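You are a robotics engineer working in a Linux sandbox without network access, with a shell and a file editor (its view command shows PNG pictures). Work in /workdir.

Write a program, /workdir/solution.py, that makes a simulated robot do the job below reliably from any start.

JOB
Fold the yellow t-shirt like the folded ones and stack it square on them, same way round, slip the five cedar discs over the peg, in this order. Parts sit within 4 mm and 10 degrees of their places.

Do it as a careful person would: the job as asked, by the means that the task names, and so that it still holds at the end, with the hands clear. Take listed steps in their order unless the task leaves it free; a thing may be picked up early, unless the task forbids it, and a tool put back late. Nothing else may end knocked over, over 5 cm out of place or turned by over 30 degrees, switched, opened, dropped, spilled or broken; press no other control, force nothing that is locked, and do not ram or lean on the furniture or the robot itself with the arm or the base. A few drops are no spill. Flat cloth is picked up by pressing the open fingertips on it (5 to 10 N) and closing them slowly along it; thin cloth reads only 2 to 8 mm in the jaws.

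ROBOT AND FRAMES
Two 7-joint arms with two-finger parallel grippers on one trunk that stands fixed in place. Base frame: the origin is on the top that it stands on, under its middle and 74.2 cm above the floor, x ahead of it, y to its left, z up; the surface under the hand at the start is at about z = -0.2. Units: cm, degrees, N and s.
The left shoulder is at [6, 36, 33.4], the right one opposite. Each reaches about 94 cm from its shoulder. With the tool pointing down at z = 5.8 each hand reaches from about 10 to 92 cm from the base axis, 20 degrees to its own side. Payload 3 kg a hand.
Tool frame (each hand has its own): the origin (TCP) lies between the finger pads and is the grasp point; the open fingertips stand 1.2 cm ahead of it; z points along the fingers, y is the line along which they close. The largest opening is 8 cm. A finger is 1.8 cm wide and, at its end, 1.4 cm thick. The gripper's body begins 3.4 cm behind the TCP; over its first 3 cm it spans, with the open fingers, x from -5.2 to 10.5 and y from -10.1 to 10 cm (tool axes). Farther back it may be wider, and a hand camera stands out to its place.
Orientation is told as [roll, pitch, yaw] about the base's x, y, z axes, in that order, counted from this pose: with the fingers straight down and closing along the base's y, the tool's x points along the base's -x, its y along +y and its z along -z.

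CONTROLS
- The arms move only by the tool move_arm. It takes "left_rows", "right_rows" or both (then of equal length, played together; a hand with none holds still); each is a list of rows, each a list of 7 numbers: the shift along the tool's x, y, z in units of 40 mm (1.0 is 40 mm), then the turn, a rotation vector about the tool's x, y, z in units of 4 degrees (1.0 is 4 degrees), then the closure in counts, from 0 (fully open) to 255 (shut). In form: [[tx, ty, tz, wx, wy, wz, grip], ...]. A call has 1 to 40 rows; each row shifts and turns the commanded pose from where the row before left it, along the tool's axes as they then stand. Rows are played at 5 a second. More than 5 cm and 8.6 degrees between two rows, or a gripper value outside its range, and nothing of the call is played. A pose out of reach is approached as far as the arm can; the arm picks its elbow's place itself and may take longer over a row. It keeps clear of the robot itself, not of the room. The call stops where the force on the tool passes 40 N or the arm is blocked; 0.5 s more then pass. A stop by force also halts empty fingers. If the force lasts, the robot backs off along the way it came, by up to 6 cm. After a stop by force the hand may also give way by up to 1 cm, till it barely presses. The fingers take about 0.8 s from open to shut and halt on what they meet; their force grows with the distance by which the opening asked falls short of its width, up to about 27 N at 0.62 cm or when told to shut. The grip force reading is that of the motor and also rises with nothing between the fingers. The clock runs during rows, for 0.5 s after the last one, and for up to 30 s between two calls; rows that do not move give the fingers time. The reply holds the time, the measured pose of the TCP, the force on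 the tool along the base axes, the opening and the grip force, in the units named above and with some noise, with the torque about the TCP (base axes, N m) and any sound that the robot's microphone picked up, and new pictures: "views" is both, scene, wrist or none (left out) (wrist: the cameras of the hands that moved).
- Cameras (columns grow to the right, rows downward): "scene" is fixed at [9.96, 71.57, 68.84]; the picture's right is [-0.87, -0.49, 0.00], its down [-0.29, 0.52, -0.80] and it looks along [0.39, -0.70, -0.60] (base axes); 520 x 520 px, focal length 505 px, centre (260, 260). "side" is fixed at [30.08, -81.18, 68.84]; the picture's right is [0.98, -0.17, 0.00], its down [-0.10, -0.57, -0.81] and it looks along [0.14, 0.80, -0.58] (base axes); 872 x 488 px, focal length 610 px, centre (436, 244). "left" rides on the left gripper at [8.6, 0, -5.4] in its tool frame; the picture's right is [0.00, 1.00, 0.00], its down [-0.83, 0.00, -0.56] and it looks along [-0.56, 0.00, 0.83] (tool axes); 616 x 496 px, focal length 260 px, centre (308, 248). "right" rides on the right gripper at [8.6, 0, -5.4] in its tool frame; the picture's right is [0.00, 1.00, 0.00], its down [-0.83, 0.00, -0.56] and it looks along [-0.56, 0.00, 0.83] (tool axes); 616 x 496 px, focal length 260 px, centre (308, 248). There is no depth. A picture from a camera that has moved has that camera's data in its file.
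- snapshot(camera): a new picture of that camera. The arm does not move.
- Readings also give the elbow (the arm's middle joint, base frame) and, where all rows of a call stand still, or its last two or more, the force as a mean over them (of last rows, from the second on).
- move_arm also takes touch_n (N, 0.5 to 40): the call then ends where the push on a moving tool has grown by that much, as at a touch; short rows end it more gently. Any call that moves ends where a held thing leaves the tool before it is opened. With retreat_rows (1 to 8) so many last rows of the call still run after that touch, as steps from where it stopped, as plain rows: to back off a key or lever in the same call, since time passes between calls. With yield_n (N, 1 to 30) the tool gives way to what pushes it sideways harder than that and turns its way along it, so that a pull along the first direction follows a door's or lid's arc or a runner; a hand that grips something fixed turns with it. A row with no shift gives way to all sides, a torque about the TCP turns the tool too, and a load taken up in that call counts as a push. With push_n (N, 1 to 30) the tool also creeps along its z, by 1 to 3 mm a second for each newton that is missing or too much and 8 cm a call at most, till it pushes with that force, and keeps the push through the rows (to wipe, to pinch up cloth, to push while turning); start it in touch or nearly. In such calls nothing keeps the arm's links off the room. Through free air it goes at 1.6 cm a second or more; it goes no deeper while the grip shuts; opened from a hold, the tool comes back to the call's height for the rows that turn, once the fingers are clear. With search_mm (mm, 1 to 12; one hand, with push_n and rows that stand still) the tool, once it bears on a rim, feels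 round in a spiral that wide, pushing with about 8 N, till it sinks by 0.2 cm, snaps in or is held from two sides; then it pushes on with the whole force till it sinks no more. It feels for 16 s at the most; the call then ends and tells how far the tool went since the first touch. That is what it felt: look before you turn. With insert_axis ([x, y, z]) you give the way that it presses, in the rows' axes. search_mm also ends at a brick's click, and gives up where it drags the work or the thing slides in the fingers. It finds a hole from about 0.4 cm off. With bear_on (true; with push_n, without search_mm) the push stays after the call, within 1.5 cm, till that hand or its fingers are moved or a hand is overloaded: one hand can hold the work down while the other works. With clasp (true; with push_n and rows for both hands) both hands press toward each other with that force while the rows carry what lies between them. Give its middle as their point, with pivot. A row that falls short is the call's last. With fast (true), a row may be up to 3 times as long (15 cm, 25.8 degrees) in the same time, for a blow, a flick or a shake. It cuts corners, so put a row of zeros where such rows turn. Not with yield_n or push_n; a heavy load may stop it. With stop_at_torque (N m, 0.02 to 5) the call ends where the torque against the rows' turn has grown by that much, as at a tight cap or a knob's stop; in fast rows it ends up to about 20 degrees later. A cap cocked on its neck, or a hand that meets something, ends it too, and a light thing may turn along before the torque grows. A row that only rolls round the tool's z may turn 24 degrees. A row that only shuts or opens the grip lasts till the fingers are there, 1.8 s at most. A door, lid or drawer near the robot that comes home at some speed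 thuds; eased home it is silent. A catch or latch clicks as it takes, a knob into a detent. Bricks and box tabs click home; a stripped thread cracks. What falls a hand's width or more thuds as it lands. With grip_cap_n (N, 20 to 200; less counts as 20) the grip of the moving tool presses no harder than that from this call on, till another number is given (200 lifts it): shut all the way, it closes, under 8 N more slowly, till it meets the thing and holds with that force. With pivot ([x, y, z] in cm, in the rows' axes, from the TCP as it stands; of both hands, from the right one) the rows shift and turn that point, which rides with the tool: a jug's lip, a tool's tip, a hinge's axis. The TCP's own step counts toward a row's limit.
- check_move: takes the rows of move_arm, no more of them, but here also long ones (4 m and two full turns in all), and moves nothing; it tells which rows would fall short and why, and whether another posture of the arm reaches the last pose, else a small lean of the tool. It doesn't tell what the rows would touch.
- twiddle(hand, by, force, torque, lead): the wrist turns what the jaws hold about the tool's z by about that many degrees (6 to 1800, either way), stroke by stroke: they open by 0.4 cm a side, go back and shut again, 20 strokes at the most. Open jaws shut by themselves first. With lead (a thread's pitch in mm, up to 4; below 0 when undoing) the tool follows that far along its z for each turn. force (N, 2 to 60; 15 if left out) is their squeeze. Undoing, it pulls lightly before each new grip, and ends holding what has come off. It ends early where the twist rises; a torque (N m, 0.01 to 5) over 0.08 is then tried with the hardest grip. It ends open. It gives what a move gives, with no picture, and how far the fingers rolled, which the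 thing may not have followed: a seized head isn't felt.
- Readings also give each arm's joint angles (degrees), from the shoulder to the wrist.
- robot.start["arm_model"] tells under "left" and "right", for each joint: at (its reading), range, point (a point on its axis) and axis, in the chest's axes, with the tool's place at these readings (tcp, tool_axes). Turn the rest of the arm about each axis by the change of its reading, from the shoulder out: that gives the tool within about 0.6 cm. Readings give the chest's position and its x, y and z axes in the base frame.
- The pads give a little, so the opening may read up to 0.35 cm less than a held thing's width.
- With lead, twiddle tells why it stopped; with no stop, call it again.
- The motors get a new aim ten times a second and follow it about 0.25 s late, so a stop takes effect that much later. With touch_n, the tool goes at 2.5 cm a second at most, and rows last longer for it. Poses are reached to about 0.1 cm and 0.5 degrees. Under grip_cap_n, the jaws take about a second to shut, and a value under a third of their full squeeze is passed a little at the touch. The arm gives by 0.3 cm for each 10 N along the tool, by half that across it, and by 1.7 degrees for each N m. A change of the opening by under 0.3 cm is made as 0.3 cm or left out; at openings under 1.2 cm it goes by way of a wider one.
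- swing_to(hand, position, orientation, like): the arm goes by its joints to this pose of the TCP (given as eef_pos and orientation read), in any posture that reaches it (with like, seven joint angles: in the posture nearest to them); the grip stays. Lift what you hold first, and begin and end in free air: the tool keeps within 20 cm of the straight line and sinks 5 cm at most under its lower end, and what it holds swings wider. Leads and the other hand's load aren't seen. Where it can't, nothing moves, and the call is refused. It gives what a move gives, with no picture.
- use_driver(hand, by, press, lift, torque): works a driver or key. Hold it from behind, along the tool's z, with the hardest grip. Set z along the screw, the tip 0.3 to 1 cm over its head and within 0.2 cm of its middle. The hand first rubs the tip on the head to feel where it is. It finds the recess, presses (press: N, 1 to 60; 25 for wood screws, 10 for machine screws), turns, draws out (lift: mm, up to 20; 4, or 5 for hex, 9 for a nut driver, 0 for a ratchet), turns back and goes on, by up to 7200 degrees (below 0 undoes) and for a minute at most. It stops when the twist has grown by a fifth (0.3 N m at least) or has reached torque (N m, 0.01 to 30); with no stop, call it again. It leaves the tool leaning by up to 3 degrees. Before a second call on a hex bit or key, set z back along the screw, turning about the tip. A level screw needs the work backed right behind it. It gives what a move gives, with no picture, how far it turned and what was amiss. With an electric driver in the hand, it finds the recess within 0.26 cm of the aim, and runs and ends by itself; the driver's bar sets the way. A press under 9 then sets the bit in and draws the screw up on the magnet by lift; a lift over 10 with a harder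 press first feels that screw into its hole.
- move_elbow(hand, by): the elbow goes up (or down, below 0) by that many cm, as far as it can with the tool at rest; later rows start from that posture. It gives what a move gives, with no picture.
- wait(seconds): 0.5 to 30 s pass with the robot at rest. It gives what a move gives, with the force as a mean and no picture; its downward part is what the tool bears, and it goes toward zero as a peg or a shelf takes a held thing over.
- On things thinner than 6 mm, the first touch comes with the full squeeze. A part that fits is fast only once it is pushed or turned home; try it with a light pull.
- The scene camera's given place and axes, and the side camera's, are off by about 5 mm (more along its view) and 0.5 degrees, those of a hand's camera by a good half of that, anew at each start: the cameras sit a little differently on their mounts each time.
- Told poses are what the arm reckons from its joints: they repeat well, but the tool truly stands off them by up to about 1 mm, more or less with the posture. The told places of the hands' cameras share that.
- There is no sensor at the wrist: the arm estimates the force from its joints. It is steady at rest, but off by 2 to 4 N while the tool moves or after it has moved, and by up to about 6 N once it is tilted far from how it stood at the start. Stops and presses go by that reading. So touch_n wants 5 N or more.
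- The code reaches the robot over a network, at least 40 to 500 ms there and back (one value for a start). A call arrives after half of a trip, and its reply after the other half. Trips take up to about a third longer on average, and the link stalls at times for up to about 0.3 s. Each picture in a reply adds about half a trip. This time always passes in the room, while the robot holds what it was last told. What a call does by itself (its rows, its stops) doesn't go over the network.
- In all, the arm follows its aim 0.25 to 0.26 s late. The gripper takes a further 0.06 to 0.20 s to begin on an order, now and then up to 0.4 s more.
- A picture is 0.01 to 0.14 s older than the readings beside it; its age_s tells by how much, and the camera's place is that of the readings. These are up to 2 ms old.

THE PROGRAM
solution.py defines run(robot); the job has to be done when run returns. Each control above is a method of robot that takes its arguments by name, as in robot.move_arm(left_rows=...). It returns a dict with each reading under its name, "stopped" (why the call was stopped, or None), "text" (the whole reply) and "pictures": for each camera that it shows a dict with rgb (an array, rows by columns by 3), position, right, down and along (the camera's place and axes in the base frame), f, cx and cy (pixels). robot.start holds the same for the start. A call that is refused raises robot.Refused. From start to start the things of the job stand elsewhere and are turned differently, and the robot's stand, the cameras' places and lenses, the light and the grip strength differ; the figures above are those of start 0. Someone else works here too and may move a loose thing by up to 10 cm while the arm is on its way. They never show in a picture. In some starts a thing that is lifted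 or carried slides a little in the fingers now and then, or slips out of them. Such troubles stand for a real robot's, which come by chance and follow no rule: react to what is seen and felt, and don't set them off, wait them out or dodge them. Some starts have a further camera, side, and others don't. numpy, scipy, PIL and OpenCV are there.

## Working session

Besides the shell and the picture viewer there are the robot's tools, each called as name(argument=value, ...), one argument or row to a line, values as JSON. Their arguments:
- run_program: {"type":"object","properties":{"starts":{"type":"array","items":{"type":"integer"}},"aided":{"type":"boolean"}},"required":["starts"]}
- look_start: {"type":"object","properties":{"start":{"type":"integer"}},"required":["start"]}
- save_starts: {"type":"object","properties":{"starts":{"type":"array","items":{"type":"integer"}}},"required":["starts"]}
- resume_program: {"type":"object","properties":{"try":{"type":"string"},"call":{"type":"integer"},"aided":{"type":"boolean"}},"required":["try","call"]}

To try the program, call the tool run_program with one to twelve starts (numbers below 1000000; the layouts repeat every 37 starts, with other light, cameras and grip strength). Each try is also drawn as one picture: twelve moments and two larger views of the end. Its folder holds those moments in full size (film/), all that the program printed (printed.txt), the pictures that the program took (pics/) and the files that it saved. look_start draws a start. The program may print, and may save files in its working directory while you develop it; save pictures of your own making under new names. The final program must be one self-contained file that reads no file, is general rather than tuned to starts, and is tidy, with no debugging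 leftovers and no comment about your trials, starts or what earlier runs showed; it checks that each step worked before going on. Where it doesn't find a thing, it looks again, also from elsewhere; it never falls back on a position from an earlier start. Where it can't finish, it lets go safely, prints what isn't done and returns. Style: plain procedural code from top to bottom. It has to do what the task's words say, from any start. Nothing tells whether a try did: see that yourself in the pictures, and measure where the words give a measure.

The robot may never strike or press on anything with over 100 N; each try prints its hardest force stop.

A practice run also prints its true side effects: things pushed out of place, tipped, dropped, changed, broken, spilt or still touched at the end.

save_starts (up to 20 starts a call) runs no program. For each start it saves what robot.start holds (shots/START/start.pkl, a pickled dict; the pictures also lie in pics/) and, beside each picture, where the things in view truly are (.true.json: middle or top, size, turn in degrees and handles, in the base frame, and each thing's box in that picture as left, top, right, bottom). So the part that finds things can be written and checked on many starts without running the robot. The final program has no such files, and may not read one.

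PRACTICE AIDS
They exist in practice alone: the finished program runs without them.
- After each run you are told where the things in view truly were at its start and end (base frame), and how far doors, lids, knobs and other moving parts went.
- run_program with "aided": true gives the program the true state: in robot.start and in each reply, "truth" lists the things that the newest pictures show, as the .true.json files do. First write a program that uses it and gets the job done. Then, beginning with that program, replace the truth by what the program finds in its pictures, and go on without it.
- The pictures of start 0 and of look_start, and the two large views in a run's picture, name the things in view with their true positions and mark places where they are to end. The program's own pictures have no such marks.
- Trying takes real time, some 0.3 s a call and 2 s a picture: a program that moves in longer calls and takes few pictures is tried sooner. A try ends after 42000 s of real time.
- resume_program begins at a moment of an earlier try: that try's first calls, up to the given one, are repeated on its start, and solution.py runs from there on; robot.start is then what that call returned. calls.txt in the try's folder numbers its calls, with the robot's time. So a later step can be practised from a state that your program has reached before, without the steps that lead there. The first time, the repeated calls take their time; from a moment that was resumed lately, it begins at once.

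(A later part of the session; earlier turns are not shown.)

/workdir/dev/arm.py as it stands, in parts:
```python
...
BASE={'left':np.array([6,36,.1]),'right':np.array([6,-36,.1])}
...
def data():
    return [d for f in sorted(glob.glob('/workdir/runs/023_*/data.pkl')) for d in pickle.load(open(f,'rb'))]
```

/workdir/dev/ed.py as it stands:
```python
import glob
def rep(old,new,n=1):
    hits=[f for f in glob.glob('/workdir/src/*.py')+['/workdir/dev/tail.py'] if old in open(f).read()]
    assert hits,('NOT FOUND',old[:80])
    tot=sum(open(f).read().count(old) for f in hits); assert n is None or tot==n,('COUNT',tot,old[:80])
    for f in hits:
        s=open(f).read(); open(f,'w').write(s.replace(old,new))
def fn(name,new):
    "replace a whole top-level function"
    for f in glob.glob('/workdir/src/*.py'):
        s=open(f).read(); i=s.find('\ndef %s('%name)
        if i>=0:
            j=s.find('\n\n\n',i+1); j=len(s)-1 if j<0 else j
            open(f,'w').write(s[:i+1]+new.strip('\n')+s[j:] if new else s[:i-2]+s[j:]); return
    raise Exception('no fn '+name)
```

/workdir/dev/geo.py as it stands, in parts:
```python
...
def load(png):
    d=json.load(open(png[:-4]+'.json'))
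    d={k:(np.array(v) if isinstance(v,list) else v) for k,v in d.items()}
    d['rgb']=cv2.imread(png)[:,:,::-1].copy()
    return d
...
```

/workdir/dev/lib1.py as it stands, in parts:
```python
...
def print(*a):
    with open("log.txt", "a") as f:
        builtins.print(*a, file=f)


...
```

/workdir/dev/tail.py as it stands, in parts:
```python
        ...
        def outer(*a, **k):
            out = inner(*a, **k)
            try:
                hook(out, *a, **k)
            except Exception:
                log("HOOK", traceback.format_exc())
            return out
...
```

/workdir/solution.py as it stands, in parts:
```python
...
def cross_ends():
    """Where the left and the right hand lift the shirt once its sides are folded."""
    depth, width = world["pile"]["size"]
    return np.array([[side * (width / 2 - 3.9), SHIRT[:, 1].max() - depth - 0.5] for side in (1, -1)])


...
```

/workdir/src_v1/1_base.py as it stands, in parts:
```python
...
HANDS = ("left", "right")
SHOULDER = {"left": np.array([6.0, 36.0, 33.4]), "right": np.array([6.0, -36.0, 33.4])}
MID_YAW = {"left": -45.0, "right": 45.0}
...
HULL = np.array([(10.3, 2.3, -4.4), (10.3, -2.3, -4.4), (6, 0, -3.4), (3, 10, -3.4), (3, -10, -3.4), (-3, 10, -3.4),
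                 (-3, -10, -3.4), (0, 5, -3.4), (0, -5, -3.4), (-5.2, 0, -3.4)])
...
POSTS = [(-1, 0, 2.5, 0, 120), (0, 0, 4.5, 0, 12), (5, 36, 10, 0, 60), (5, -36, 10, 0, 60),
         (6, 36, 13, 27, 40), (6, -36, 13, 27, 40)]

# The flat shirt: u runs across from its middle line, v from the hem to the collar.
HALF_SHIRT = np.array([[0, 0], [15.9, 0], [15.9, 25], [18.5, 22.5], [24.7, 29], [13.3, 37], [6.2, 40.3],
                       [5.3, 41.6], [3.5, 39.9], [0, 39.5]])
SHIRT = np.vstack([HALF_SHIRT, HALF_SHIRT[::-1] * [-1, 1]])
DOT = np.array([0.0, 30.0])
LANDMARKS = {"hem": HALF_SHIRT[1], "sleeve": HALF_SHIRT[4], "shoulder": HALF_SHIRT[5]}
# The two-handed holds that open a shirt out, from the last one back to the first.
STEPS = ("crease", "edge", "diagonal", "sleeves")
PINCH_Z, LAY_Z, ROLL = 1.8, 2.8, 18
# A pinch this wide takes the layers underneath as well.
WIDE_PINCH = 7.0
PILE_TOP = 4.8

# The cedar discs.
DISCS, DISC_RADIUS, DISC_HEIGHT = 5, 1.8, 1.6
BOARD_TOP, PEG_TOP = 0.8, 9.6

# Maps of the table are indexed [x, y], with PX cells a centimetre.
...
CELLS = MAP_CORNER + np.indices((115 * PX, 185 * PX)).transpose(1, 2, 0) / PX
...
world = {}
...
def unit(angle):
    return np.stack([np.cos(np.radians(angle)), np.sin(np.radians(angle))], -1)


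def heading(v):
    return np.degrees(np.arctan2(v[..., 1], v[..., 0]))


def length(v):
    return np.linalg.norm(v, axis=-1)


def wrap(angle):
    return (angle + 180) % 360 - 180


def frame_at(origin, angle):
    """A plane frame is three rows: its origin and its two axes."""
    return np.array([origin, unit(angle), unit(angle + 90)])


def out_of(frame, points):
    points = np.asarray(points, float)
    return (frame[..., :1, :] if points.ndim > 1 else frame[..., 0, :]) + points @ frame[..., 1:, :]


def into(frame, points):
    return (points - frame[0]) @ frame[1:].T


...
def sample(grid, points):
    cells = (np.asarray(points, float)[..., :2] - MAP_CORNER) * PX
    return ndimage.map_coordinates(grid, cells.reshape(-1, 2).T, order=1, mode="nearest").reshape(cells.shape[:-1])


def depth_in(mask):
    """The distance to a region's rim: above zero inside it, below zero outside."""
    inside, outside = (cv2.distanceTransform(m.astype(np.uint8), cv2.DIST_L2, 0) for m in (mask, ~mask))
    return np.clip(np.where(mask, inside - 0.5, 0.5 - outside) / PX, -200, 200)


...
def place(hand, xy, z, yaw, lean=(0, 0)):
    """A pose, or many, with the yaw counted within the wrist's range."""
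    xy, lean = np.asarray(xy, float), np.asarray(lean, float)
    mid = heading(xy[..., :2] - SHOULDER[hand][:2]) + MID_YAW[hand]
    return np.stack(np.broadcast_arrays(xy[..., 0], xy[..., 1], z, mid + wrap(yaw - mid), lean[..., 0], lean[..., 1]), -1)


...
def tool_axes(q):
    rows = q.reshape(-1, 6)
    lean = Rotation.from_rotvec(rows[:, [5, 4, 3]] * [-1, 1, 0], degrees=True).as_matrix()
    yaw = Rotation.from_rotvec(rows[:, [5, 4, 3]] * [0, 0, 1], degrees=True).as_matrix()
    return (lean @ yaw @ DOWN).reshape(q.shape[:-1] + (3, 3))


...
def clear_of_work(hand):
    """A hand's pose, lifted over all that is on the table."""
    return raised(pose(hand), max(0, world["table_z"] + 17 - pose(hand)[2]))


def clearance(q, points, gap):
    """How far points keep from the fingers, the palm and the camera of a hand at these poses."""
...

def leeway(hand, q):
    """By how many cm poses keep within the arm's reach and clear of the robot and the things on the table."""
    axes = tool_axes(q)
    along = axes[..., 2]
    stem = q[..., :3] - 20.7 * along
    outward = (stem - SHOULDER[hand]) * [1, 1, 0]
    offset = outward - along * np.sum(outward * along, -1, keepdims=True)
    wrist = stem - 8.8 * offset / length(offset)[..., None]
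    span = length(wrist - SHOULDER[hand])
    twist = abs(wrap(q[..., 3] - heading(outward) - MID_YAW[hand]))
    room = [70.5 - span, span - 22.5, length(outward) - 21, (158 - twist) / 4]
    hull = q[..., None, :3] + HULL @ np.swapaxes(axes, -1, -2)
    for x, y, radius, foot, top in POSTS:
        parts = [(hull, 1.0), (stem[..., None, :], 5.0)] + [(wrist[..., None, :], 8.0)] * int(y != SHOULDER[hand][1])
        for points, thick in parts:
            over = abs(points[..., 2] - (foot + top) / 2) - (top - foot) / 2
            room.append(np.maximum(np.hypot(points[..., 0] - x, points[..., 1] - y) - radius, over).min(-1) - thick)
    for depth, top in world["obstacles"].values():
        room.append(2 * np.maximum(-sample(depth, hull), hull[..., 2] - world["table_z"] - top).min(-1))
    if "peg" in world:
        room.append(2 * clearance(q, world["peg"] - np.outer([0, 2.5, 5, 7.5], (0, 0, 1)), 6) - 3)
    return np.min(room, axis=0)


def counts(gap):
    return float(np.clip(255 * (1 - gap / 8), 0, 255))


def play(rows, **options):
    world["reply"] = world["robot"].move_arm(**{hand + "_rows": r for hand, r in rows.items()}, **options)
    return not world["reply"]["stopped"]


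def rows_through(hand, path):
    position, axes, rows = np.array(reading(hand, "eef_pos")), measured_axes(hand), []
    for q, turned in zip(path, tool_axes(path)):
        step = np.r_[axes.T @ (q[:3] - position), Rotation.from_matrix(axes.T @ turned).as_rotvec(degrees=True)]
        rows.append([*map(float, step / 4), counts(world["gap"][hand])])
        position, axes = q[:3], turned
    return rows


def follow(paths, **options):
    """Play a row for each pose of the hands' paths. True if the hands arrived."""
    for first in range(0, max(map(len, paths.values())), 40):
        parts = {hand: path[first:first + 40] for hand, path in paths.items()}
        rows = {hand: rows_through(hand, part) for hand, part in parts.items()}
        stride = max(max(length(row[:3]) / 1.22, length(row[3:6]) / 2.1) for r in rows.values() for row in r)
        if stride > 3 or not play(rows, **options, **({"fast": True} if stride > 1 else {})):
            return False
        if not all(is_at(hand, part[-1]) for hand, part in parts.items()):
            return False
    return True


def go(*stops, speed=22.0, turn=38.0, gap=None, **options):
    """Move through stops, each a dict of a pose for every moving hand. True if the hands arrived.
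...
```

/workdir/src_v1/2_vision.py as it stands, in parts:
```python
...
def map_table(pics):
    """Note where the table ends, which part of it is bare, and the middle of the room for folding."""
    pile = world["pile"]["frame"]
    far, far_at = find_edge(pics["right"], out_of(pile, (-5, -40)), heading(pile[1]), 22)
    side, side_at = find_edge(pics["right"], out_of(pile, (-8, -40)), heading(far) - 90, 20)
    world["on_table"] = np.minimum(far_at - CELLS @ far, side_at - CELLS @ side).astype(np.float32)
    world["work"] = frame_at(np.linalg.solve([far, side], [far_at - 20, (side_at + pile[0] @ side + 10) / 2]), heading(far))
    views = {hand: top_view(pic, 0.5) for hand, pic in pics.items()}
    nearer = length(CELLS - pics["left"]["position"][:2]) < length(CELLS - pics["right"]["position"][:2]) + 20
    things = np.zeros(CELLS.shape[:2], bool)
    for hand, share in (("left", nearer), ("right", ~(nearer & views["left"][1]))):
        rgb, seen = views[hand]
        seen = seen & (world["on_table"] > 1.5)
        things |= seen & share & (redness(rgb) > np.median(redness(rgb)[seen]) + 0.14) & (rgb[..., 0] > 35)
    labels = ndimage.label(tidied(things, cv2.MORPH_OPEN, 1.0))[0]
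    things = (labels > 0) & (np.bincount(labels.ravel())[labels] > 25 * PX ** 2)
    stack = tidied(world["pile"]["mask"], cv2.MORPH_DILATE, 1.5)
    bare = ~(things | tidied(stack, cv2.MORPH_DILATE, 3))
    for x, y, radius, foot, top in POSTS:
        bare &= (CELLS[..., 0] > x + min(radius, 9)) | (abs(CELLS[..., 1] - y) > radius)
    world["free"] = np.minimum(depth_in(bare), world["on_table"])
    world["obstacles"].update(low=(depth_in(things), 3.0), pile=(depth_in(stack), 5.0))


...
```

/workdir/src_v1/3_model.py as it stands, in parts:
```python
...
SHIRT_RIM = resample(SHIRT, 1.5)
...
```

```bash
cd /workdir; cat > /tmp/e1.py <<'EOF'
import sys; sys.path.insert(0,'/workdir/dev')
from ed import *
rep('''         (6, 36, 13, 27, 40), (6, -36, 13, 27, 40)]
''','''         (6, 36, 13, 27, 40), (6, -36, 13, 27, 40)]
# An arm's joints: link length, offset and twist (Denavit-Hartenberg), angle at the reading 0, and the readings' range.
JOINTS = np.array([(0, 0, 0, 0, -164, 164), (0, 0, -90, 0, -99, 99), (0, 31.6, 90, 0, -164, 164), (8.25, 0, 90, 0, 36, 176),
                   (-8.25, 38.4, -90, 0, -164, 164), (0, 0, 90, 180, -33, 179), (8.8, 20.7, 90, 180, -209, 119)])
SENSE = {"left": np.array([-1, 1, -1, -1, -1, -1, -1]), "right": np.array([1, 1, 1, -1, 1, -1, 1])}
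# An arm's shape as balls: link, x, y, z, radius. The first eight are its foot and upper arm.
BALLS = np.array([(0, 0, 0, -28, 9), (0, 0, 0, -20, 7), (0, 0, 0, -12, 6.5), (0, 0, -7, 0, 6), (1, 0, 0, 7, 6), (1, 0, 0, 0, 6),
                  (1, 0, -10, 2, 6), (1, 0, -17, 0, 5.7), (2, 0, 0, -8, 6), (2, 8.25, 5.5, 0, 5.5), (3, 0, 0, 5.5, 5.5),
                  (3, -8.25, 8, 0, 5.8), (4, 0, 0, -23, 5.6), (4, 0, 5, -17, 4.2), (4, 0, 8.5, -10, 3.2), (4, 0, 8, 0, 5),
                  (4, 0, 0, 0, 5), (5, 8.8, 3.5, 0, 4.6), (5, 8.8, -2, 0, 4.6), (6, 0, 0, -12.7, 4.6), (6, 0, 6.8, -7, 3.6),
                  (6, 0, -6.8, -7, 3.6), (6, 0, 0, -7, 3.6), (6, 7.6, 0, -6.5, 3.2), (6, 0, 0, -1, 2.8)])
''')
rep('''PILE_TOP = 4.8
''','''PILE_TOP = 4.8
# A style tells for each hand: how far the elbow is swung, the wrist's outward lean at the pinch, at the top of the lay
# and at its end, and its forward lean at the top and at the end. The rows are: usual, least, most, scale of the cost.
STYLE = np.tile([(0, 10, 10, 10, 0, 17), (-90, -22, -40, -22, -40, -18), (90, 20, 45, 20, 40, 18), (50, 20, 30, 20, 30, 10)], 2)
MOVE_COST, TOO_COSTLY = 40, 400
''')
rep('PINCH_Z, LAY_Z, ROLL = 1.8, 2.8, 18','PINCH_Z, LAY_Z, CLEAR_Z = 1.8, 2.8, 17.0')
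rep('world["table_z"] + 17 -','world["table_z"] + CLEAR_Z -')
rep('''def leeway(hand, q):''','''def hand_room(hand, q):
    """By how many cm poses keep within the wrist's turn and the hand clear of the things on the table."""
    hull = q[..., None, :3] + HULL @ np.swapaxes(tool_axes(q), -1, -2)
    room = [(175 - abs(wrap(q[..., 3] - heading(q[..., :3] - SHOULDER[hand]) - MID_YAW[hand]))) / 4]
    for depth, top in world["obstacles"].values():
        room.append(2 * np.maximum(-sample(depth, hull), hull[..., 2] - world["table_z"] - top).min(-1))
    if "peg" in world:
        room.append(2 * clearance(q, world["peg"] - np.outer([0, 2.5, 5, 7.5], (0, 0, 1)), 6) - 3)
    return np.min(room, axis=0)


def leeway(hand, q):''')
rep('''(158 - twist) / 4]''','''(158 - twist) / 4, hand_room(hand, q)]''')
rep('''over).min(-1) - thick)
    for depth, top in world["obstacles"].values():
        room.append(2 * np.maximum(-sample(depth, hull), hull[..., 2] - world["table_z"] - top).min(-1))
    if "peg" in world:
        room.append(2 * clearance(q, world["peg"] - np.outer([0, 2.5, 5, 7.5], (0, 0, 1)), 6) - 3)
    return np.min(room, axis=0)
''','''over).min(-1) - thick)
    return np.min(room, axis=0)


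def links(hand, joints):
    """The origin and the three axes of each of an arm's links. The last is the tool."""
    turns = unit(joints * SENSE[hand] + JOINTS[:, 3])[..., None]
    origin, (x, y, z) = SHOULDER[hand], np.eye(3)
    frames = np.empty(joints.shape + (4, 3))
    for i, ((reach, offset), (cos, sin)) in enumerate(zip(JOINTS[:, :2], unit(JOINTS[:, 2]))):
        y, z = cos * y + sin * z, cos * z - sin * y
        origin = origin + reach * x + offset * z
        x, y = turns[..., i, 0, :] * x + turns[..., i, 1, :] * y, turns[..., i, 0, :] * y - turns[..., i, 1, :] * x
        for row, vector in enumerate((origin, x, y, z)):
            frames[..., i, row, :] = vector
    return frames


def postures(hand, joints, path):
    """An arm's joints along a path of poses. Like the robot, it turns them as little as it can at each step."""
    goals, found = tool_axes(path), []
    for i in range(path.shape[-2]):
        for _ in range(2 if i else 8):
            frames = links(hand, joints)
            points, axes = frames[..., 0, :], frames[..., 3, :] * SENSE[hand][:, None]
            rates = np.concatenate([np.cross(axes, points[..., 6:, :] - points) / 40, axes], -1)
            miss = np.concatenate([(path[..., i, :3] - points[..., 6, :]) / 40,
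                                   np.cross(frames[..., 6, 1:, :], goals[..., i, :, :], axisb=-2).sum(-2) / 2], -1)
            step = np.degrees(rates @ np.linalg.solve(np.swapaxes(rates, -1, -2) @ rates + 0.005 * np.eye(6), miss[..., None]))[..., 0]
            joints = joints + step * 40 / np.maximum(40, length(step))[..., None]
        found.append(joints)
    return np.stack(found, -2)


def upright(hand, q, swung=0.0):
    """Joints from which an arm comes to a pose with its elbow upright, or swung aside."""
    sense, azimuth = SENSE[hand][0], heading(q[..., :3] - 20 * tool_axes(q)[..., 2] - SHOULDER[hand])
    return np.stack(np.broadcast_arrays(sense * azimuth - swung, 15, swung, 110, 0, 55, sense * (azimuth - q[..., 3])), -1)


def gap_between(a, b):
    """The least gap between two sets of balls (x, y, z, radius)."""
    squares = length(a[..., :3])[..., None] ** 2 + length(b[..., None, :, :3]) ** 2 - 2 * a[..., :3] @ np.swapaxes(b[..., :3], -1, -2)
    return (np.sqrt(abs(squares)) - a[..., 3:] - b[..., None, :, 3]).min((-1, -2))


def rehearse(paths, starts):
    """Go through both hands' paths in thought. Gives faults, which grow from 0 as any room falls below 3 cm."""
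    rooms, balls = [], {}
    for hand, path in paths.items():
        joints = postures(hand, starts[hand], path)
        frames = links(hand, joints)[..., BALLS[:, 0].astype(int), :, :]
        middles = out_of(frames, BALLS[:, None, 1:4])[..., 0, :]
        balls[hand] = np.concatenate([middles, 0 * middles[..., :1] + BALLS[:, 4:]], -1)
        rooms += [np.minimum(joints - JOINTS[:, 4], JOINTS[:, 5] - joints).min(-1) / 4,
                  3.2 - 2 * length(frames[..., -1, 0, :] - path[..., :3]),
                  (length(middles[..., :2] - POSTS[0][:2]) - BALLS[:, 4]).min(-1) - POSTS[0][2] - 0.5,
                  gap_between(balls[hand][..., :8, :], balls[hand][..., 13:, :]) - 1,
                  hand_room(hand, path) + 0.5]
    rooms.append(gap_between(balls["left"], balls["right"]) - 1.5)
    return np.maximum(0, 3 - np.concatenate(np.broadcast_arrays(*rooms), -1)) ** 2 / 2


# ---------------------------------------------------------------- moving
''')
rep('''    world["free"] = np.minimum(depth_in(bare), world["on_table"])''','''    world.update(bare=depth_in(bare), free=np.minimum(depth_in(bare), world["on_table"]))''')
EOF
python /tmp/e1.py; cat > src/4_plan.py <<'EOF'


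# ---------------------------------------------------------------- planning holds and lays

def span_of(spots):
    """A span is where the two hands are: [x, y, line, width, run]. The line points from the right hand to the left.

    The run is how far to the left of that line the hands start when they lay the cloth down there."""
    across = spots[..., 0, :] - spots[..., 1, :]
    x, y = np.moveaxis(spots.mean(-2), -1, 0)
    return np.stack([x, y, 90 + wrap(heading(across) - 90), length(across), 0 * x], -1)


def lay_frame(lay):
    """The frame of a laid cloth: toward the left hand, and toward the trailing end."""
    return np.stack([lay[..., :2], unit(lay[..., 2]), unit(lay[..., 2] + 90 * np.sign(lay[..., 4]))], -2)


def move_of(start, lay, *profile):
    """A move pinches at one span and lays at another. Its profile has rows of (phase, share of the run, height).

    The phase is 0 at the pinch, 1 at the top of the lay and 2 at its end."""
    rows = np.array([(0, 0, CLEAR_Z), (0, 0, PINCH_Z), *profile])
    ticks = np.arange(2 * len(rows) - 1) / 2
    return {"start": start, "lay": lay, "profile": np.stack([np.interp(ticks, np.arange(len(rows)), c) for c in rows.T], 1)}


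def hanging_move(start, lay, drop):
    """Lift the shirt clear, lower its end onto the table, and draw it out smooth."""
    return move_of(start, lay, *np.linspace((0, 0, 14), (1, 1, drop + 4), 3), (1.2, 0.92, 0.75 * drop), (2, 0.12, LAY_Z + 3), (2, 0, LAY_Z))


def side_move(spots, inward):
    """Lift a crease back over the strip, which stays down, and lay it again so that its flap goes under."""
    start, strip = span_of(spots), world["pile"]["size"][1]
    lay = span_of(spots + inward[..., None, :]) - (0, 0, 0, 0.3, 0)
    lay[..., 4] = (strip - 1.5) * np.sign(np.sum(unit(lay[..., 2] + 90) * inward, -1))
    return move_of(start, lay, (0.3, 0.1, 6), (0.8, 0.55, strip - 3), (1, 1, strip), (2, 0.17, LAY_Z + 3), (2, 0, LAY_Z))


def pile_move(spots):
    """Carry the doubled strip over the peg and lay it on the pile."""
    start, pile, depth = span_of(spots), world["pile"]["frame"], world["pile"]["size"][0]
    lay = start * (0, 0, 0, 1, 0) + np.r_[out_of(pile, (depth / 2 - WIDE_PINCH / 2, 0.3)), heading(pile[2]), 0.5, depth - 1.5]
    return move_of(start, lay, *np.linspace((0, 0, depth + 6), (1, 1, depth + 12), 4), (1, 1, PILE_TOP + depth + 2),
                   (2, 0.15, PILE_TOP + LAY_Z + 3), (2, 0, PILE_TOP + LAY_Z))


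def hand_paths(move, style):
    """Both hands' poses along a move, with their cameras outward, and the joints to begin with."""
    phase, behind, height = move["profile"].T
    start, lay, share = move["start"][..., None, :], move["lay"][..., None, :], np.minimum(phase, 1)[:, None]
    span = (1 - share) * start + share * lay
    line, width, across = span[..., 2], span[..., 3:4], unit(span[..., 2] + 90)
    width[..., 0, :] += np.clip(30 - width[..., 0, :], 0, 10)
    middle = span[..., :2] + behind[:, None] * lay[..., 4:] * unit(lay[..., 2] + 90)
    blend = np.maximum(0, 1 - abs(phase - np.arange(3)[:, None]))
    paths, joints = {}, {}
    for hand, outward, own in zip(HANDS, (line, line + 180), np.split(style, 2, -1)):
        lean = ((own[..., 1:4] @ blend)[..., None] * unit(outward)
                - (own[..., 4:] @ blend[1:])[..., None] * np.sign(lay[..., 4:]) * across)
        paths[hand] = place(hand, middle + width / 2 * unit(outward), world["table_z"] + height, outward + 180, lean)
        joints[hand] = upright(hand, paths[hand][..., 0, :], own[..., 0])
    return paths, joints


def faults_of(move, style):
    paths, joints = hand_paths(move, style)
    tips = np.concatenate([np.maximum(sample(world["free"], q) - 0.5, 2 * (q[..., 2] - world["table_z"] - 4)) for q in paths.values()], -1)
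    odd = np.broadcast_to((style - STYLE[0]) / STYLE[3], tips.shape[:-1] + (12,))
    return np.concatenate([rehearse(paths, joints), np.maximum(0, 3 - tips) ** 2 / 2, odd], -1)


def best_of(faults, guesses, low, high):
    """The parameters with the least faults, improved from the best few guesses, and their cost."""
    def slopes(x):
        nudged = faults(x + np.vstack([0 * x, 0.2 * np.eye(len(x))]))
        return (nudged[1:] - nudged[0]).T / 0.2

    costs, best = length(faults(guesses)), (np.inf, None)
    for enough in (6, 15, 30, np.inf):
        guess = guesses[np.argmin(costs)]
        costs[length((guesses - guess) / (high - low)) < 0.15] = np.inf
        fit = optimize.least_squares(lambda x: faults(x[None])[0], guess, slopes, (low, high), x_scale=(high - low) / 10,
                                     ftol=0.03, max_nfev=16)
        best = min(best, (2 * fit.cost, fit.x), key=lambda found: found[0])
        if best[0] < enough:
            break
    return best


def styles():
    """A spread of styles to start from."""
    picks = np.random.default_rng(0).uniform(STYLE[1], STYLE[2], (120, 12))
    return STYLE[0] + np.linspace(0, 1, len(picks))[:, None] * (picks - STYLE[0])


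def with_style(move):
    cost, style = best_of(lambda style: faults_of(move, style), styles(), *STYLE[1:3])
    return dict(move, style=style, cost=cost)


def pinch_cost(spots):
    """Roughly how hard it is to pinch at pairs of points (left, right)."""
    span = span_of(spots)[..., None, :]
    leans = np.array([[0, left, 0, 0, 0, 0, 0, right, 0, 0, 0, 0] for left in (-25, 9) for right in (-25, 9)])
    return (length(faults_of(move_of(span, span), STYLE[0] + leans)) ** 2).min(-1)


def off_bare_table(points):
    return np.maximum(0, 1.5 - sample(world["free"], points)) * np.sqrt(8 / points.shape[-2])


def placements(shape, width, runs, count):
    """A spread of lays that leave a shape on the bare table."""
    x, y, line = np.random.default_rng(0).uniform((-18, -16, 15), (12, 18, 165), (4000, 3)).T
    lays = np.c_[out_of(world["work"], np.c_[x, y]), line, np.full_like(x, width), np.resize(runs, len(x))]
    lays[:, :2] = out_of(lay_frame(lays), -(shape.min(0) + shape.max(0)) / 2)
    costs = length(off_bare_table(out_of(lay_frame(lays), shape))) ** 2
    return lays[costs < costs.min() + 30][:count]


def held_points(hold):
    """A hold is (step, side, order). These are the points of the flat shirt that the left and the right hand hold."""
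    step, side, order = hold
    u = world["pile"]["size"][1] / 2 - 0.25
    points = {"crease": [(u, np.interp(u, *HALF_SHIRT[[6, 5]].T) - 1.3), (u, 1.3)], "edge": [SEAM, HEM],
              "diagonal": [SLEEVE * (-1, 1), HEM], "sleeves": [SLEEVE * (-1, 1), SLEEVE]}[step]
    return np.array(points)[::order] * (side, 1)


def cross_ends():
    """Where the left and the right hand lift the shirt once its sides are folded."""
    depth, width = world["pile"]["size"]
    return np.array([[side * (width / 2 - 3.9), SHIRT[:, 1].max() - depth - 0.5] for side in (1, -1)])


def holds_after(hold):
    """The holds that the shirt offers when it has been laid down from this one."""
    step, side, order = hold
    if step == "crease":
        return [None]
    offered = {"edge": [("crease", -side), ("crease", side), ("edge", -side), ("diagonal", side)],
               "diagonal": [("edge", side), ("sleeves", side)], "sleeves": [("diagonal", side), ("diagonal", -side)]}[step]
    return [(*kind, way) for kind in offered for way in (order, -order)]


def hanging(held, points):
    """Where points of the shirt hang below two held ones: along their line, and down from it."""
    along, down = np.moveaxis(into(frame_at(held.mean(0), heading(held[0] - held[1])), points), -1, 0)
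    return np.stack([along, abs(down) - 1], -1)


def later_moves(hold, following, frames):
    """What comes after laying the shirt down in these frames: the next pinch, or the last two folds."""
    def landed(points):
        return out_of(frames, hanging(held_points(hold), points))

    if following:
        return [move_of(*[span_of(landed(held_points(following)))] * 2)]
    return [side_move(landed(held_points(hold) * (-1, 1)), -frames[..., 2, :]), pile_move(landed(cross_ends()))]


def plan_lay(hold, following, spots=None):
    """The move that lays the shirt down from a hold so that the following one can be taken, face up if that is a crease."""
    held = held_points(hold)
    shape, width = hanging(held, SHIRT_RIM[::2]), length(held[0] - held[1])
    drop = shape[:, 1].max() + 1
    ways = [1, -1] if following and following[0] != "crease" else [np.sign(unit(heading(held[0] - held[1]) + 90) @ (DOT - held[0]))]

    def move_to(lay):
        if spots is not None:
            return hanging_move(span_of(spots), lay, drop)
        move = hanging_move(lay, lay, drop)
        return dict(move, profile=move["profile"][move["profile"][:, 0] >= 1])

    def faults(x):
        frames, run = lay_frame(x[:, :5]), abs(x[:, 4:5])
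        moves = [move_to(x[:, :5])] + later_moves(hold, following, frames)
        tail = out_of(frames, np.outer([-0.5, -0.25, 0, 0.25, 0.5], (min(width, 36), 0))) + run[..., None] * frames[:, 2:]
        return np.hstack([off_bare_table(out_of(frames, shape)), np.maximum(0, 2 - sample(world["bare"], tail)), (run - drop - 4) / 2.5]
                         + [faults_of(move, style) for move, style in zip(moves, np.split(x[:, 5:], len(moves), 1))])

    plans, (usual, low, high, _) = [], np.tile(STYLE, 2 if following else 3)
    for way in sorted(ways):
        lays = placements(shape, width - 2, way * (drop + np.array([4, -2])), 240)
        runs = sorted(way * np.array([0.75 * drop + 2, drop + 6]))
        plans.append(best_of(faults, np.c_[lays, np.tile(usual, (len(lays), 1))],
                             np.r_[-20, -90, 0, width - 2.1, runs[0], low], np.r_[100, 40, 180, width - 1.9, runs[1], high]))
        if plans[0][0] < 15:
            break
    cost, x = min(plans, key=lambda plan: plan[0])
    return dict(move_to(x[:5]), style=x[5:17], cost=cost)


def cost_from(hold, limit):
    """The cost of the cheapest chain of moves from a hold to the pile, or limit if none is cheaper."""
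    if hold is None:
        return 0
    best = limit
    for following in holds_after(hold) if limit > MOVE_COST * (STEPS.index(hold[0]) + 1) else []:
        left = best - MOVE_COST - 8
        rest = cost_from(following, left)
        if rest < left:
            if (hold, following) not in world["lay_costs"]:
                world["lay_costs"][hold, following] = plan_lay(hold, following)["cost"]
            best = min(best, MOVE_COST + rest + world["lay_costs"][hold, following])
    return best
EOF
python - <<'EOF'
import sys; sys.path.insert(0,'/workdir/dev')
from ed import *
rep('LANDMARKS = {"hem": HALF_SHIRT[1], "sleeve": HALF_SHIRT[4], "shoulder": HALF_SHIRT[5]}','HEM, SLEEVE, SEAM = HALF_SHIRT[[1, 4, 5]]')
EOF
cat > dev/tplan.py <<'EOF'
# offline: synthetic world for each layout
import os; os.environ['OPENBLAS_NUM_THREADS']=os.environ['OMP_NUM_THREADS']='1'
import sys,glob,time,pickle
exec(''.join(open(f).read() for f in sorted(glob.glob('/workdir/src/*.py'))))
LAY=pickle.load(open('/workdir/dev/lay.pkl','rb'))
def synth(s):
    wb=LAY[s]['washing board']; T=frame_at(wb['centre'][:2],wb['yaw']-90); c=into(T,CELLS)
    box=lambda x0,x1,y0,y1:(c[...,0]>x0)&(c[...,0]<x1)&(c[...,1]>y0)&(c[...,1]<y1)
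    things=box(-17.5,17.5,-12.5,11.5)|box(-27,-19.5,-23,11)|box(0,21,16,38); stack=box(-8,16.3,-10.6,9.6)
    bare=~things
    for x,y,radius,foot,top in POSTS: bare &= (CELLS[..., 0] > x + min(radius, 9)) | (abs(CELLS[..., 1] - y) > radius)
    on=np.minimum(21.5-c[...,0],c[...,1]+73)
    world.update(table_z=-.4,on_table=on,bare=depth_in(bare),free=np.minimum(on,depth_in(bare)),obstacles=dict(low=(depth_in(things),3.),pile=(depth_in(stack),5.)),work=frame_at(out_of(T,(1.5,-41.5)),wb['yaw']-90),pile=dict(frame=frame_at(out_of(T,(4.2,-.5)),wb['yaw']-89),size=np.array([22,18.5])),peg=np.r_[out_of(T,(-14.4,0)),9.2],lay_costs={})
    return T
if __name__=='__main__':
  for s in map(int,sys.argv[1:]):
    T=synth(s); t=time.time(); out=[]
    for order in (1,-1):
      for side in (1,-1):
        p=plan_lay(('crease',side,order),None)
        out.append('%s%+d %4d %s'%('LR'[order<0],side,min(p['cost'],9999),p['lay'][[0,1,2,4]].round().astype(int)))
    print(s,T[0].round(),round(heading(T[1])),' | '.join(out),'%.0fs'%(time.time()-t),flush=True)
EOF
python dev/tplan.py 0 9 14 & python dev/tplan.py 25 6 29; wait
```

```text
0 [51. 22.] 6 L+1    0 [ 60 -18 111  37] | L-1    0 [ 42 -35 149 -37] | R+1    6 [ 42 -12  81 -35] | R-1   18 [ 57 -32  73  34] 10s
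25 [46. 18.] 2 L+1    0 [ 60 -18 111  37] | L-1    0 [ 40 -27 110 -37] | R+1  361 [ 34 -29  69 -27] | R-1  200 [ 53 -38  69  33] 12s
9 [35. -2.] -6 L+1  229 [ 45 -31 107  28] | L-1  287 [ 28 -39 111 -36] | R+1  235 [ 27 -32  74 -35] | R-1   28 [ 48 -43  77  31] 17s
6 [37.  1.] -4 L+1  182 [ 47 -29 104  31] | L-1   67 [ 30 -37 113 -35] | R+1   78 [ 31 -32  72 -33] | R-1   50 [ 51 -37  77  31] 19s
14 [36. -5.] -14 L+1  573 [ 47 -31 115  27] | L-1 9999 [ 19 -45 107 -38] | R+1  304 [ 27 -35  70 -30] | R-1   43 [ 46 -43  75  29] 16s
29 [53. 16.] -30 L+1    6 [ 46   1 146  35] | L-1   17 [ 31 -22 151 -30] | R+1   31 [ 32  -8  43 -33] | R-1   81 [ 42 -23  29  27] 17s
```

```bash
cd /workdir; cat > dev/tcross.py <<'EOF'
exec(open('/workdir/dev/tplan.py').read().split("if __name__")[0])
KINDS=['Llim','Lreach','Lpole','Lself','Lhand','Rlim','Rreach','Rpole','Rself','Rhand','arms','Ltip','Rtip']
def why(m):
    f=faults_of(m,m['style'])[:-12].reshape(13,-1); r=3-np.sqrt(2*f)
    return ' '.join('%s%.1f@%d'%(k,x.min(),x.argmin()) for k,x in zip(KINDS,r) if x.min()<1.6)
if __name__=='__main__':
  s=int(sys.argv[1]); T=synth(s)
  for c in eval(sys.argv[2]):
    for line in (0,20,40,140,160,180):
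        t=time.time(); sp=np.array(c)+np.outer([5.4,-5.4],unit(line)); m=with_style(pile_move(sp))
        print(s,c,line,'%5d'%m['cost'],m['style'].round().astype(int).tolist(),why(m),'%.1fs'%(time.time()-t),flush=True)
EOF
python dev/tcross.py 9 "[(37,-33),(37,-42)]" > /tmp/a & python dev/tcross.py 25 "[(45,-20),(45,-33)]" > /tmp/b; wait; cat /tmp/a /tmp/b
```

```text
9 (37, -33) 0   666 [11, 1, 30, -3, 12, 4, 7, -3, 3, 10, 0, 3] Llim-1.1@0 Rlim-2.8@0 Rreach0.9@3 arms-0.7@4 0.8s
9 (37, -33) 20    56 [20, 20, 21, 12, 1, 16, -13, -16, 9, 9, 8, 16] Rlim-0.4@0 arms0.8@4 1.2s
9 (37, -33) 40    39 [28, 20, 20, 12, 0, 16, -22, -15, 10, 5, 10, 14] Rlim-0.0@0 arms1.0@4 1.3s
9 (37, -33) 140     0 [5, 20, 11, 10, 4, 17, -20, 20, 12, 10, 0, 17]  0.4s
9 (37, -33) 160     7 [-3, 20, 9, 18, 12, 18, -42, 20, 10, 6, -5, 12] arms1.3@4 0.7s
9 (37, -33) 180   279 [-12, 20, 43, 17, 12, 16, -39, 20, 10, 10, 0, 17] Lpole-0.6@2 arms-1.2@3 1.6s
9 (37, -42) 0  8727 [-38, -20, 33, -1, -6, -3, -6, 11, 0, -2, 34, 9] Llim-2.2@3 Lreach-6.2@0 Rlim-5.1@0 Rreach-0.1@1 Rself-2.7@0 arms-3.8@2 1.0s
9 (37, -42) 20  7183 [13, -12, 19, 12, 15, 9, -9, 4, 8, 12, 6, 5] Llim-0.3@3 Lreach-6.6@4 Rlim-2.7@0 Rreach-2.3@3 arms-2.3@3 0.7s
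9 (37, -42) 40   772 [-3, 16, 12, 16, 34, 17, -32, -8, 3, 13, 5, 15] Llim-2.3@3 Lreach-0.3@5 Rlim0.1@0 Rreach1.2@3 1.0s
9 (37, -42) 140     2 [9, 20, 11, 12, 3, 17, -40, 20, 11, 10, 0, 16]  0.4s
9 (37, -42) 160    17 [5, 20, 30, 10, 5, 17, -11, 20, 26, 14, 5, 17] arms0.4@4 1.1s
9 (37, -42) 180  1171 [-25, 14, 34, 16, -23, 3, -27, 20, 33, 11, 4, 17] Llim-3.0@3 Lreach0.0@5 Lpole-1.8@0 Rlim1.2@12 arms-1.2@3 1.2s
25 (45, -20) 0     0 [19, 19, 10, 10, 0, 17, 1, -1, 10, 10, 0, 17]  0.5s
25 (45, -20) 20     0 [10, 16, 10, 10, 0, 17, 3, -4, 10, 10, 0, 17]  0.3s
25 (45, -20) 40     0 [2, 15, 11, 9, 2, 17, -3, -3, 10, 10, 0, 17]  0.3s
25 (45, -20) 140     1 [-40, 19, 16, 14, 3, 17, -1, 19, 12, 10, 0, 17]  0.5s
25 (45, -20) 160     3 [-30, 20, 16, 13, 3, 17, -63, 20, 11, 10, 0, 17]  0.4s
25 (45, -20) 180    10 [-24, 20, 26, 6, 5, 17, 77, 20, 21, 9, 7, 15] arms0.9@4 0.7s
25 (45, -33) 0   443 [68, -12, 12, 10, -13, 13, -17, 14, 32, 15, -24, 15] Llim-1.4@0 Lreach0.0@0 Rlim-1.9@0 arms0.1@1 1.2s
25 (45, -33) 20   325 [-5, -8, 15, 12, 14, 15, 29, 7, -3, -3, -11, 15] Llim-1.5@0 Rlim-0.3@0 arms-0.5@4 0.8s
25 (45, -33) 40     1 [4, 18, 11, 9, 2, 17, -9, -7, 10, 10, 0, 17]  0.2s
25 (45, -33) 140     3 [5, 18, 14, 14, 8, 12, -50, 18, 15, 7, -18, 10]  0.7s
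25 (45, -33) 160     6 [-20, 20, 38, 19, 2, 16, -51, 20, 10, 10, -2, 17] arms1.1@4 1.0s
25 (45, -33) 180    28 [-16, 20, 36, 12, 7, 17, -56, 20, 19, 11, -8, 17] Lpole1.1@0 arms-0.0@4 1.6s
```

```bash
cd /workdir; (cd dev; python -c "
from arm import *
D=data()
print(sorted(round(d['after'][h][3]) for d in D for h in BASE if 'out of' not in d['text'])[:30])
print([(d['after'],d['text'][-300:]) for d in D if 'stretched' in d['text']][0][0])
")
python - <<'EOF'
import sys; sys.path.insert(0,'/workdir/dev')
from ed import *
rep('(8.25, 0, 90, 0, 36, 176)','(8.25, 0, 90, 0, 40, 174)')
rep('np.minimum(joints - JOINTS[:, 4], JOINTS[:, 5] - joints).min(-1) / 4','(np.minimum(joints - JOINTS[:, 4], JOINTS[:, 5] - joints) / (5, 4, 5, 2, 5, 4, 5)).min(-1)')
rep('range(2 if i else 8)','range(3 if i else 10)')
rep('0.005 * np.eye(6)','0.002 * np.eye(6)')
rep('(0, 10, 10, 10, 0, 17)','(0, 15, 15, 15, 0, 17)')
rep('np.clip(30 - width[..., 0, :], 0, 10)','np.clip(20 - width[..., 0, :], 0, 4)')
EOF
python dev/tplan.py 0 9 14 32 24 & python dev/tplan.py 25 6 29 28 13; wait
```

```text
[22, 24, 26, 28, 29, 31, 31, 34, 36, 39, 40, 41, 42, 43, 44, 44, 44, 44, 44, 45, 45, 46, 46, 47, 47, 47, 47, 48, 50, 50]
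{'left': [29.6, 58.2, 10.6, 28.0, -3.8, 73.4, -136.2], 'right': [-30.4, -63.2, 54.3, 143.9, 30.2, 73.7, -8.1]}
25 [46. 18.] 2 L+1    4 [ 50  -5 153  34] | L-1    2 [ 40 -36 137 -36] | R+1  178 [ 36 -33  84 -31] | R-1   18 [ 60 -21  77  33] 15s
0 [51. 22.] 6 L+1    0 [ 62 -17 117  37] | L-1    0 [ 41 -23 104 -36] | R+1  129 [ 39 -20  85 -36] | R-1    8 [ 60 -17  82  39] 16s
6 [37.  1.] -4 L+1  325 [ 52 -28 130  30] | L-1  499 [ 31 -47 136 -31] | R+1 1261 [ 30 -34  79 -31] | R-1   19 [ 50 -44  77  32] 21s
9 [35. -2.] -6 L+1 1155 [ 50 -26 109  31] | L-1 1001 [ 32 -34  96 -37] | R+1   98 [ 28 -41  73 -31] | R-1   31 [ 51 -39  84  34] 22s
29 [53. 16.] -30 L+1    4 [ 45   1 146  35] | L-1   27 [ 29 -20 139 -27] | R+1   95 [ 30 -15  83 -33] | R-1  281 [ 58 -21  72  34] 17s
14 [36. -5.] -14 L+1 9999 [ 42 -35 101  31] | L-1 9999 [ 23 -46 119 -37] | R+1  841 [ 27 -41  79 -30] | R-1   41 [ 46 -45  76  29] 20s
28 [40. -2.] -11 L+1  320 [ 48 -29 101  28] | L-1  868 [ 31 -34  97 -37] | R+1  486 [ 29 -37  79 -31] | R-1   14 [ 51 -43  78  33] 19s
32 [37. -3.] -2 L+1  354 [ 52 -28 134  29] | L-1 6562 [ 33 -46 133 -37] | R+1  976 [ 25 -38  74 -30] | R-1   47 [ 54 -39  88  36] 20s
13 [34. 13.] 3 L+1    5 [ 49 -19 108  34] | L-1   59 [ 35 -28 176 -27] | R+1  509 [ 34 -27  77 -31] | R-1   23 [ 53 -22  85  34] 17s
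24 [48. -8.] -15 L+1  671 [ 47 -19 163  33] | L-1  421 [ 35 -43 134 -39] | R+1  359 [ 31 -41  88 -28] | R-1   45 [ 51 -42  80  35] 22s
```

```bash
cd /workdir; python - <<'EOF'
import sys; sys.path.insert(0,'/workdir/dev')
from ed import *
fn('best_of','''
def improved(faults, x, low, high):
    """Lower the sum of the squared faults by damped Gauss-Newton steps. Gives that sum and the parameters."""
    scale = (high - low) / 10
    for _ in range(12):
        now, *nudged = faults(x + np.vstack([0 * x, 0.05 * np.diag(scale)]))
        slopes = (np.array(nudged) - now) / 0.05
        slopes[np.where(slopes @ now > 0, x <= low, x >= high)] = 0
        steps = [np.linalg.solve(slopes @ slopes.T + damping * np.eye(len(x)), slopes @ now) for damping in np.geomspace(0.05, 5000, 12)]
        tries = np.clip(x - scale * steps, low, high)
        costs = length(faults(tries)) ** 2
        x = tries[np.argmin(costs)]
        if costs.min() > 0.96 * now @ now - 0.5:
            break
    return costs.min(), x


def best_of(faults, guesses, low, high):
    """Improve the best few guesses that differ, until one is good enough."""
    costs, best = length(faults(guesses)), (np.inf, None)
    for enough in (5, 12, 25, 50, np.inf):
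        guess = guesses[np.argmin(costs)]
        costs[length((guesses - guess) / (high - low + 1)) < 0.15] = np.inf
        best = min(best, improved(faults, guess, low, high), key=lambda found: found[0])
        if best[0] < enough:
            break
    return best
''')
rep('''    return np.maximum(0, 3 - np.concatenate(np.broadcast_arrays(*rooms), -1)) ** 2 / 2''','''    return cramped(np.concatenate(np.broadcast_arrays(*rooms), -1))''')
rep('''def rehearse(paths, starts):
    """Go through both hands' paths in thought. Gives faults, which grow from 0 as any room falls below 3 cm."""''','''def cramped(room):
    """A fault that grows as a room falls below 3 cm, and steeply near 0."""
    return 0.5 * np.maximum(0, 3 - room) + 2.5 * np.maximum(0, 1.3 - room)


def rehearse(paths, starts):
    """Go through both hands' paths in thought. Gives faults for joint limits, reach and collisions."""''')
rep('np.maximum(0, 3 - tips) ** 2 / 2','cramped(tips)')
rep('width - 2.1','width - 2'); rep('width - 1.9','width - 2')
EOF
python dev/tplan.py 0 9 14 32 24 & python dev/tplan.py 25 6 29 28 13; wait; python -m cProfile -s tottime dev/tplan.py 9 | head -22 | cut -c1-130
```

```text
0 [51. 22.] 6 L+1    0 [ 63 -16 117  37] | L-1    2 [ 42 -24 109 -34] | R+1    7 [ 43  -9  64 -36] | R-1    7 [ 66 -18  78  33] 6s
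25 [46. 18.] 2 L+1    0 [ 59 -20 113  36] | L-1    2 [ 42 -36 155 -35] | R+1   86 [ 39 -35  94 -36] | R-1   39 [ 56 -35  86  37] 9s
9 [35. -2.] -6 L+1  816 [ 52 -28 129  31] | L-1  183 [ 27 -40 115 -27] | R+1  716 [ 29 -40 101 -30] | R-1   28 [ 51 -37  83  34] 12s
6 [37.  1.] -4 L+1  182 [ 51 -29 101  31] | L-1  429 [ 39 -39 180 -27] | R+1  334 [ 25 -37  79 -35] | R-1   34 [ 51 -41  79  32] 13s
14 [36. -5.] -14 L+1 4549 [ 45 -36  91  30] | L-1 3774 [ 22 -40 102 -29] | R+1  380 [ 26 -43  76 -29] | R-1   39 [ 46 -43  76  30] 13s
29 [53. 16.] -30 L+1    6 [ 46   2 147  35] | L-1   45 [ 35 -20 157 -27] | R+1   47 [ 28 -13  83 -37] | R-1  190 [ 56 -21  76  36] 14s
32 [37. -3.] -2 L+1  304 [ 51 -29 133  27] | L-1 1138 [ 38 -46 172 -28] | R+1  194 [ 30 -39  82 -31] | R-1   28 [ 54 -38  85  35] 14s
28 [40. -2.] -11 L+1  430 [ 54 -27 112  30] | L-1  402 [ 35 -37 167 -27] | R+1  293 [ 31 -36  86 -36] | R-1   16 [ 52 -41  81  35] 13s
24 [48. -8.] -15 L+1  146 [ 46 -24 158  27] | L-1  115 [ 35 -48 145 -27] | R+1 1339 [ 28 -40  73 -34] | R-1   45 [ 50 -43  79  35] 15s
13 [34. 13.] 3 L+1    5 [ 49 -19 109  34] | L-1   54 [ 36 -28 178 -27] | R+1  195 [ 37 -31  90 -32] | R-1   17 [ 53 -39  83  35] 13s
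9 [35. -2.] -6 L+1  816 [ 52 -28 129  31] | L-1  183 [ 27 -40 115 -27] | R+1  716 [ 29 -40 101 -30] | R-1   28 [ 51 -37  83  34] 1
         11126139 function calls (11107600 primitive calls) in 15.647 seconds

   Ordered by: internal time

   ncalls  tottime  percall  cumtime  percall filename:lineno(function)
    42120    4.403    0.000    5.323    0.000 <string>:208(links)
      936    1.476    0.002   11.104    0.012 <string>:222(postures)
    82368    1.210    0.000    3.136    0.000 numeric.py:1556(cross)
     1404    0.914    0.001    1.393    0.001 <string>:244(gap_between)
   102109    0.715    0.000    0.715    0.000 {method 'reduce' of 'numpy.ufunc' objects}
   495776    0.666    0.000    1.052    0.000 numeric.py:1420(normalize_axis_tuple)
    42096    0.580    0.000    0.887    0.000 _linalg.py:382(solve)
    88174    0.519    0.000    0.885    0.000 <string>:66(unit)
   247888    0.462    0.000    1.713    0.000 numeric.py:1482(moveaxis)
     1731    0.335    0.000    0.336    0.000 <string>:87(out_of)
    49248    0.330    0.000    0.815    0.000 _linalg.py:2623(norm)
     3124    0.289    0.000    0.289    0.000 {built-in method scipy.ndimage._nd_image.geometric_transform}
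      468    0.279    0.001   14.593    0.031 <string>:255(rehearse)
    92403    0.279    0.000    0.331    0.000 shape_base.py:380(stack)
     3744    0.275    0.000    0.281    0.000 <string>:136(tool_axes)
1788157/1786844    0.140    0.000    0.140    0.000 {built-in method builtins.len}
```

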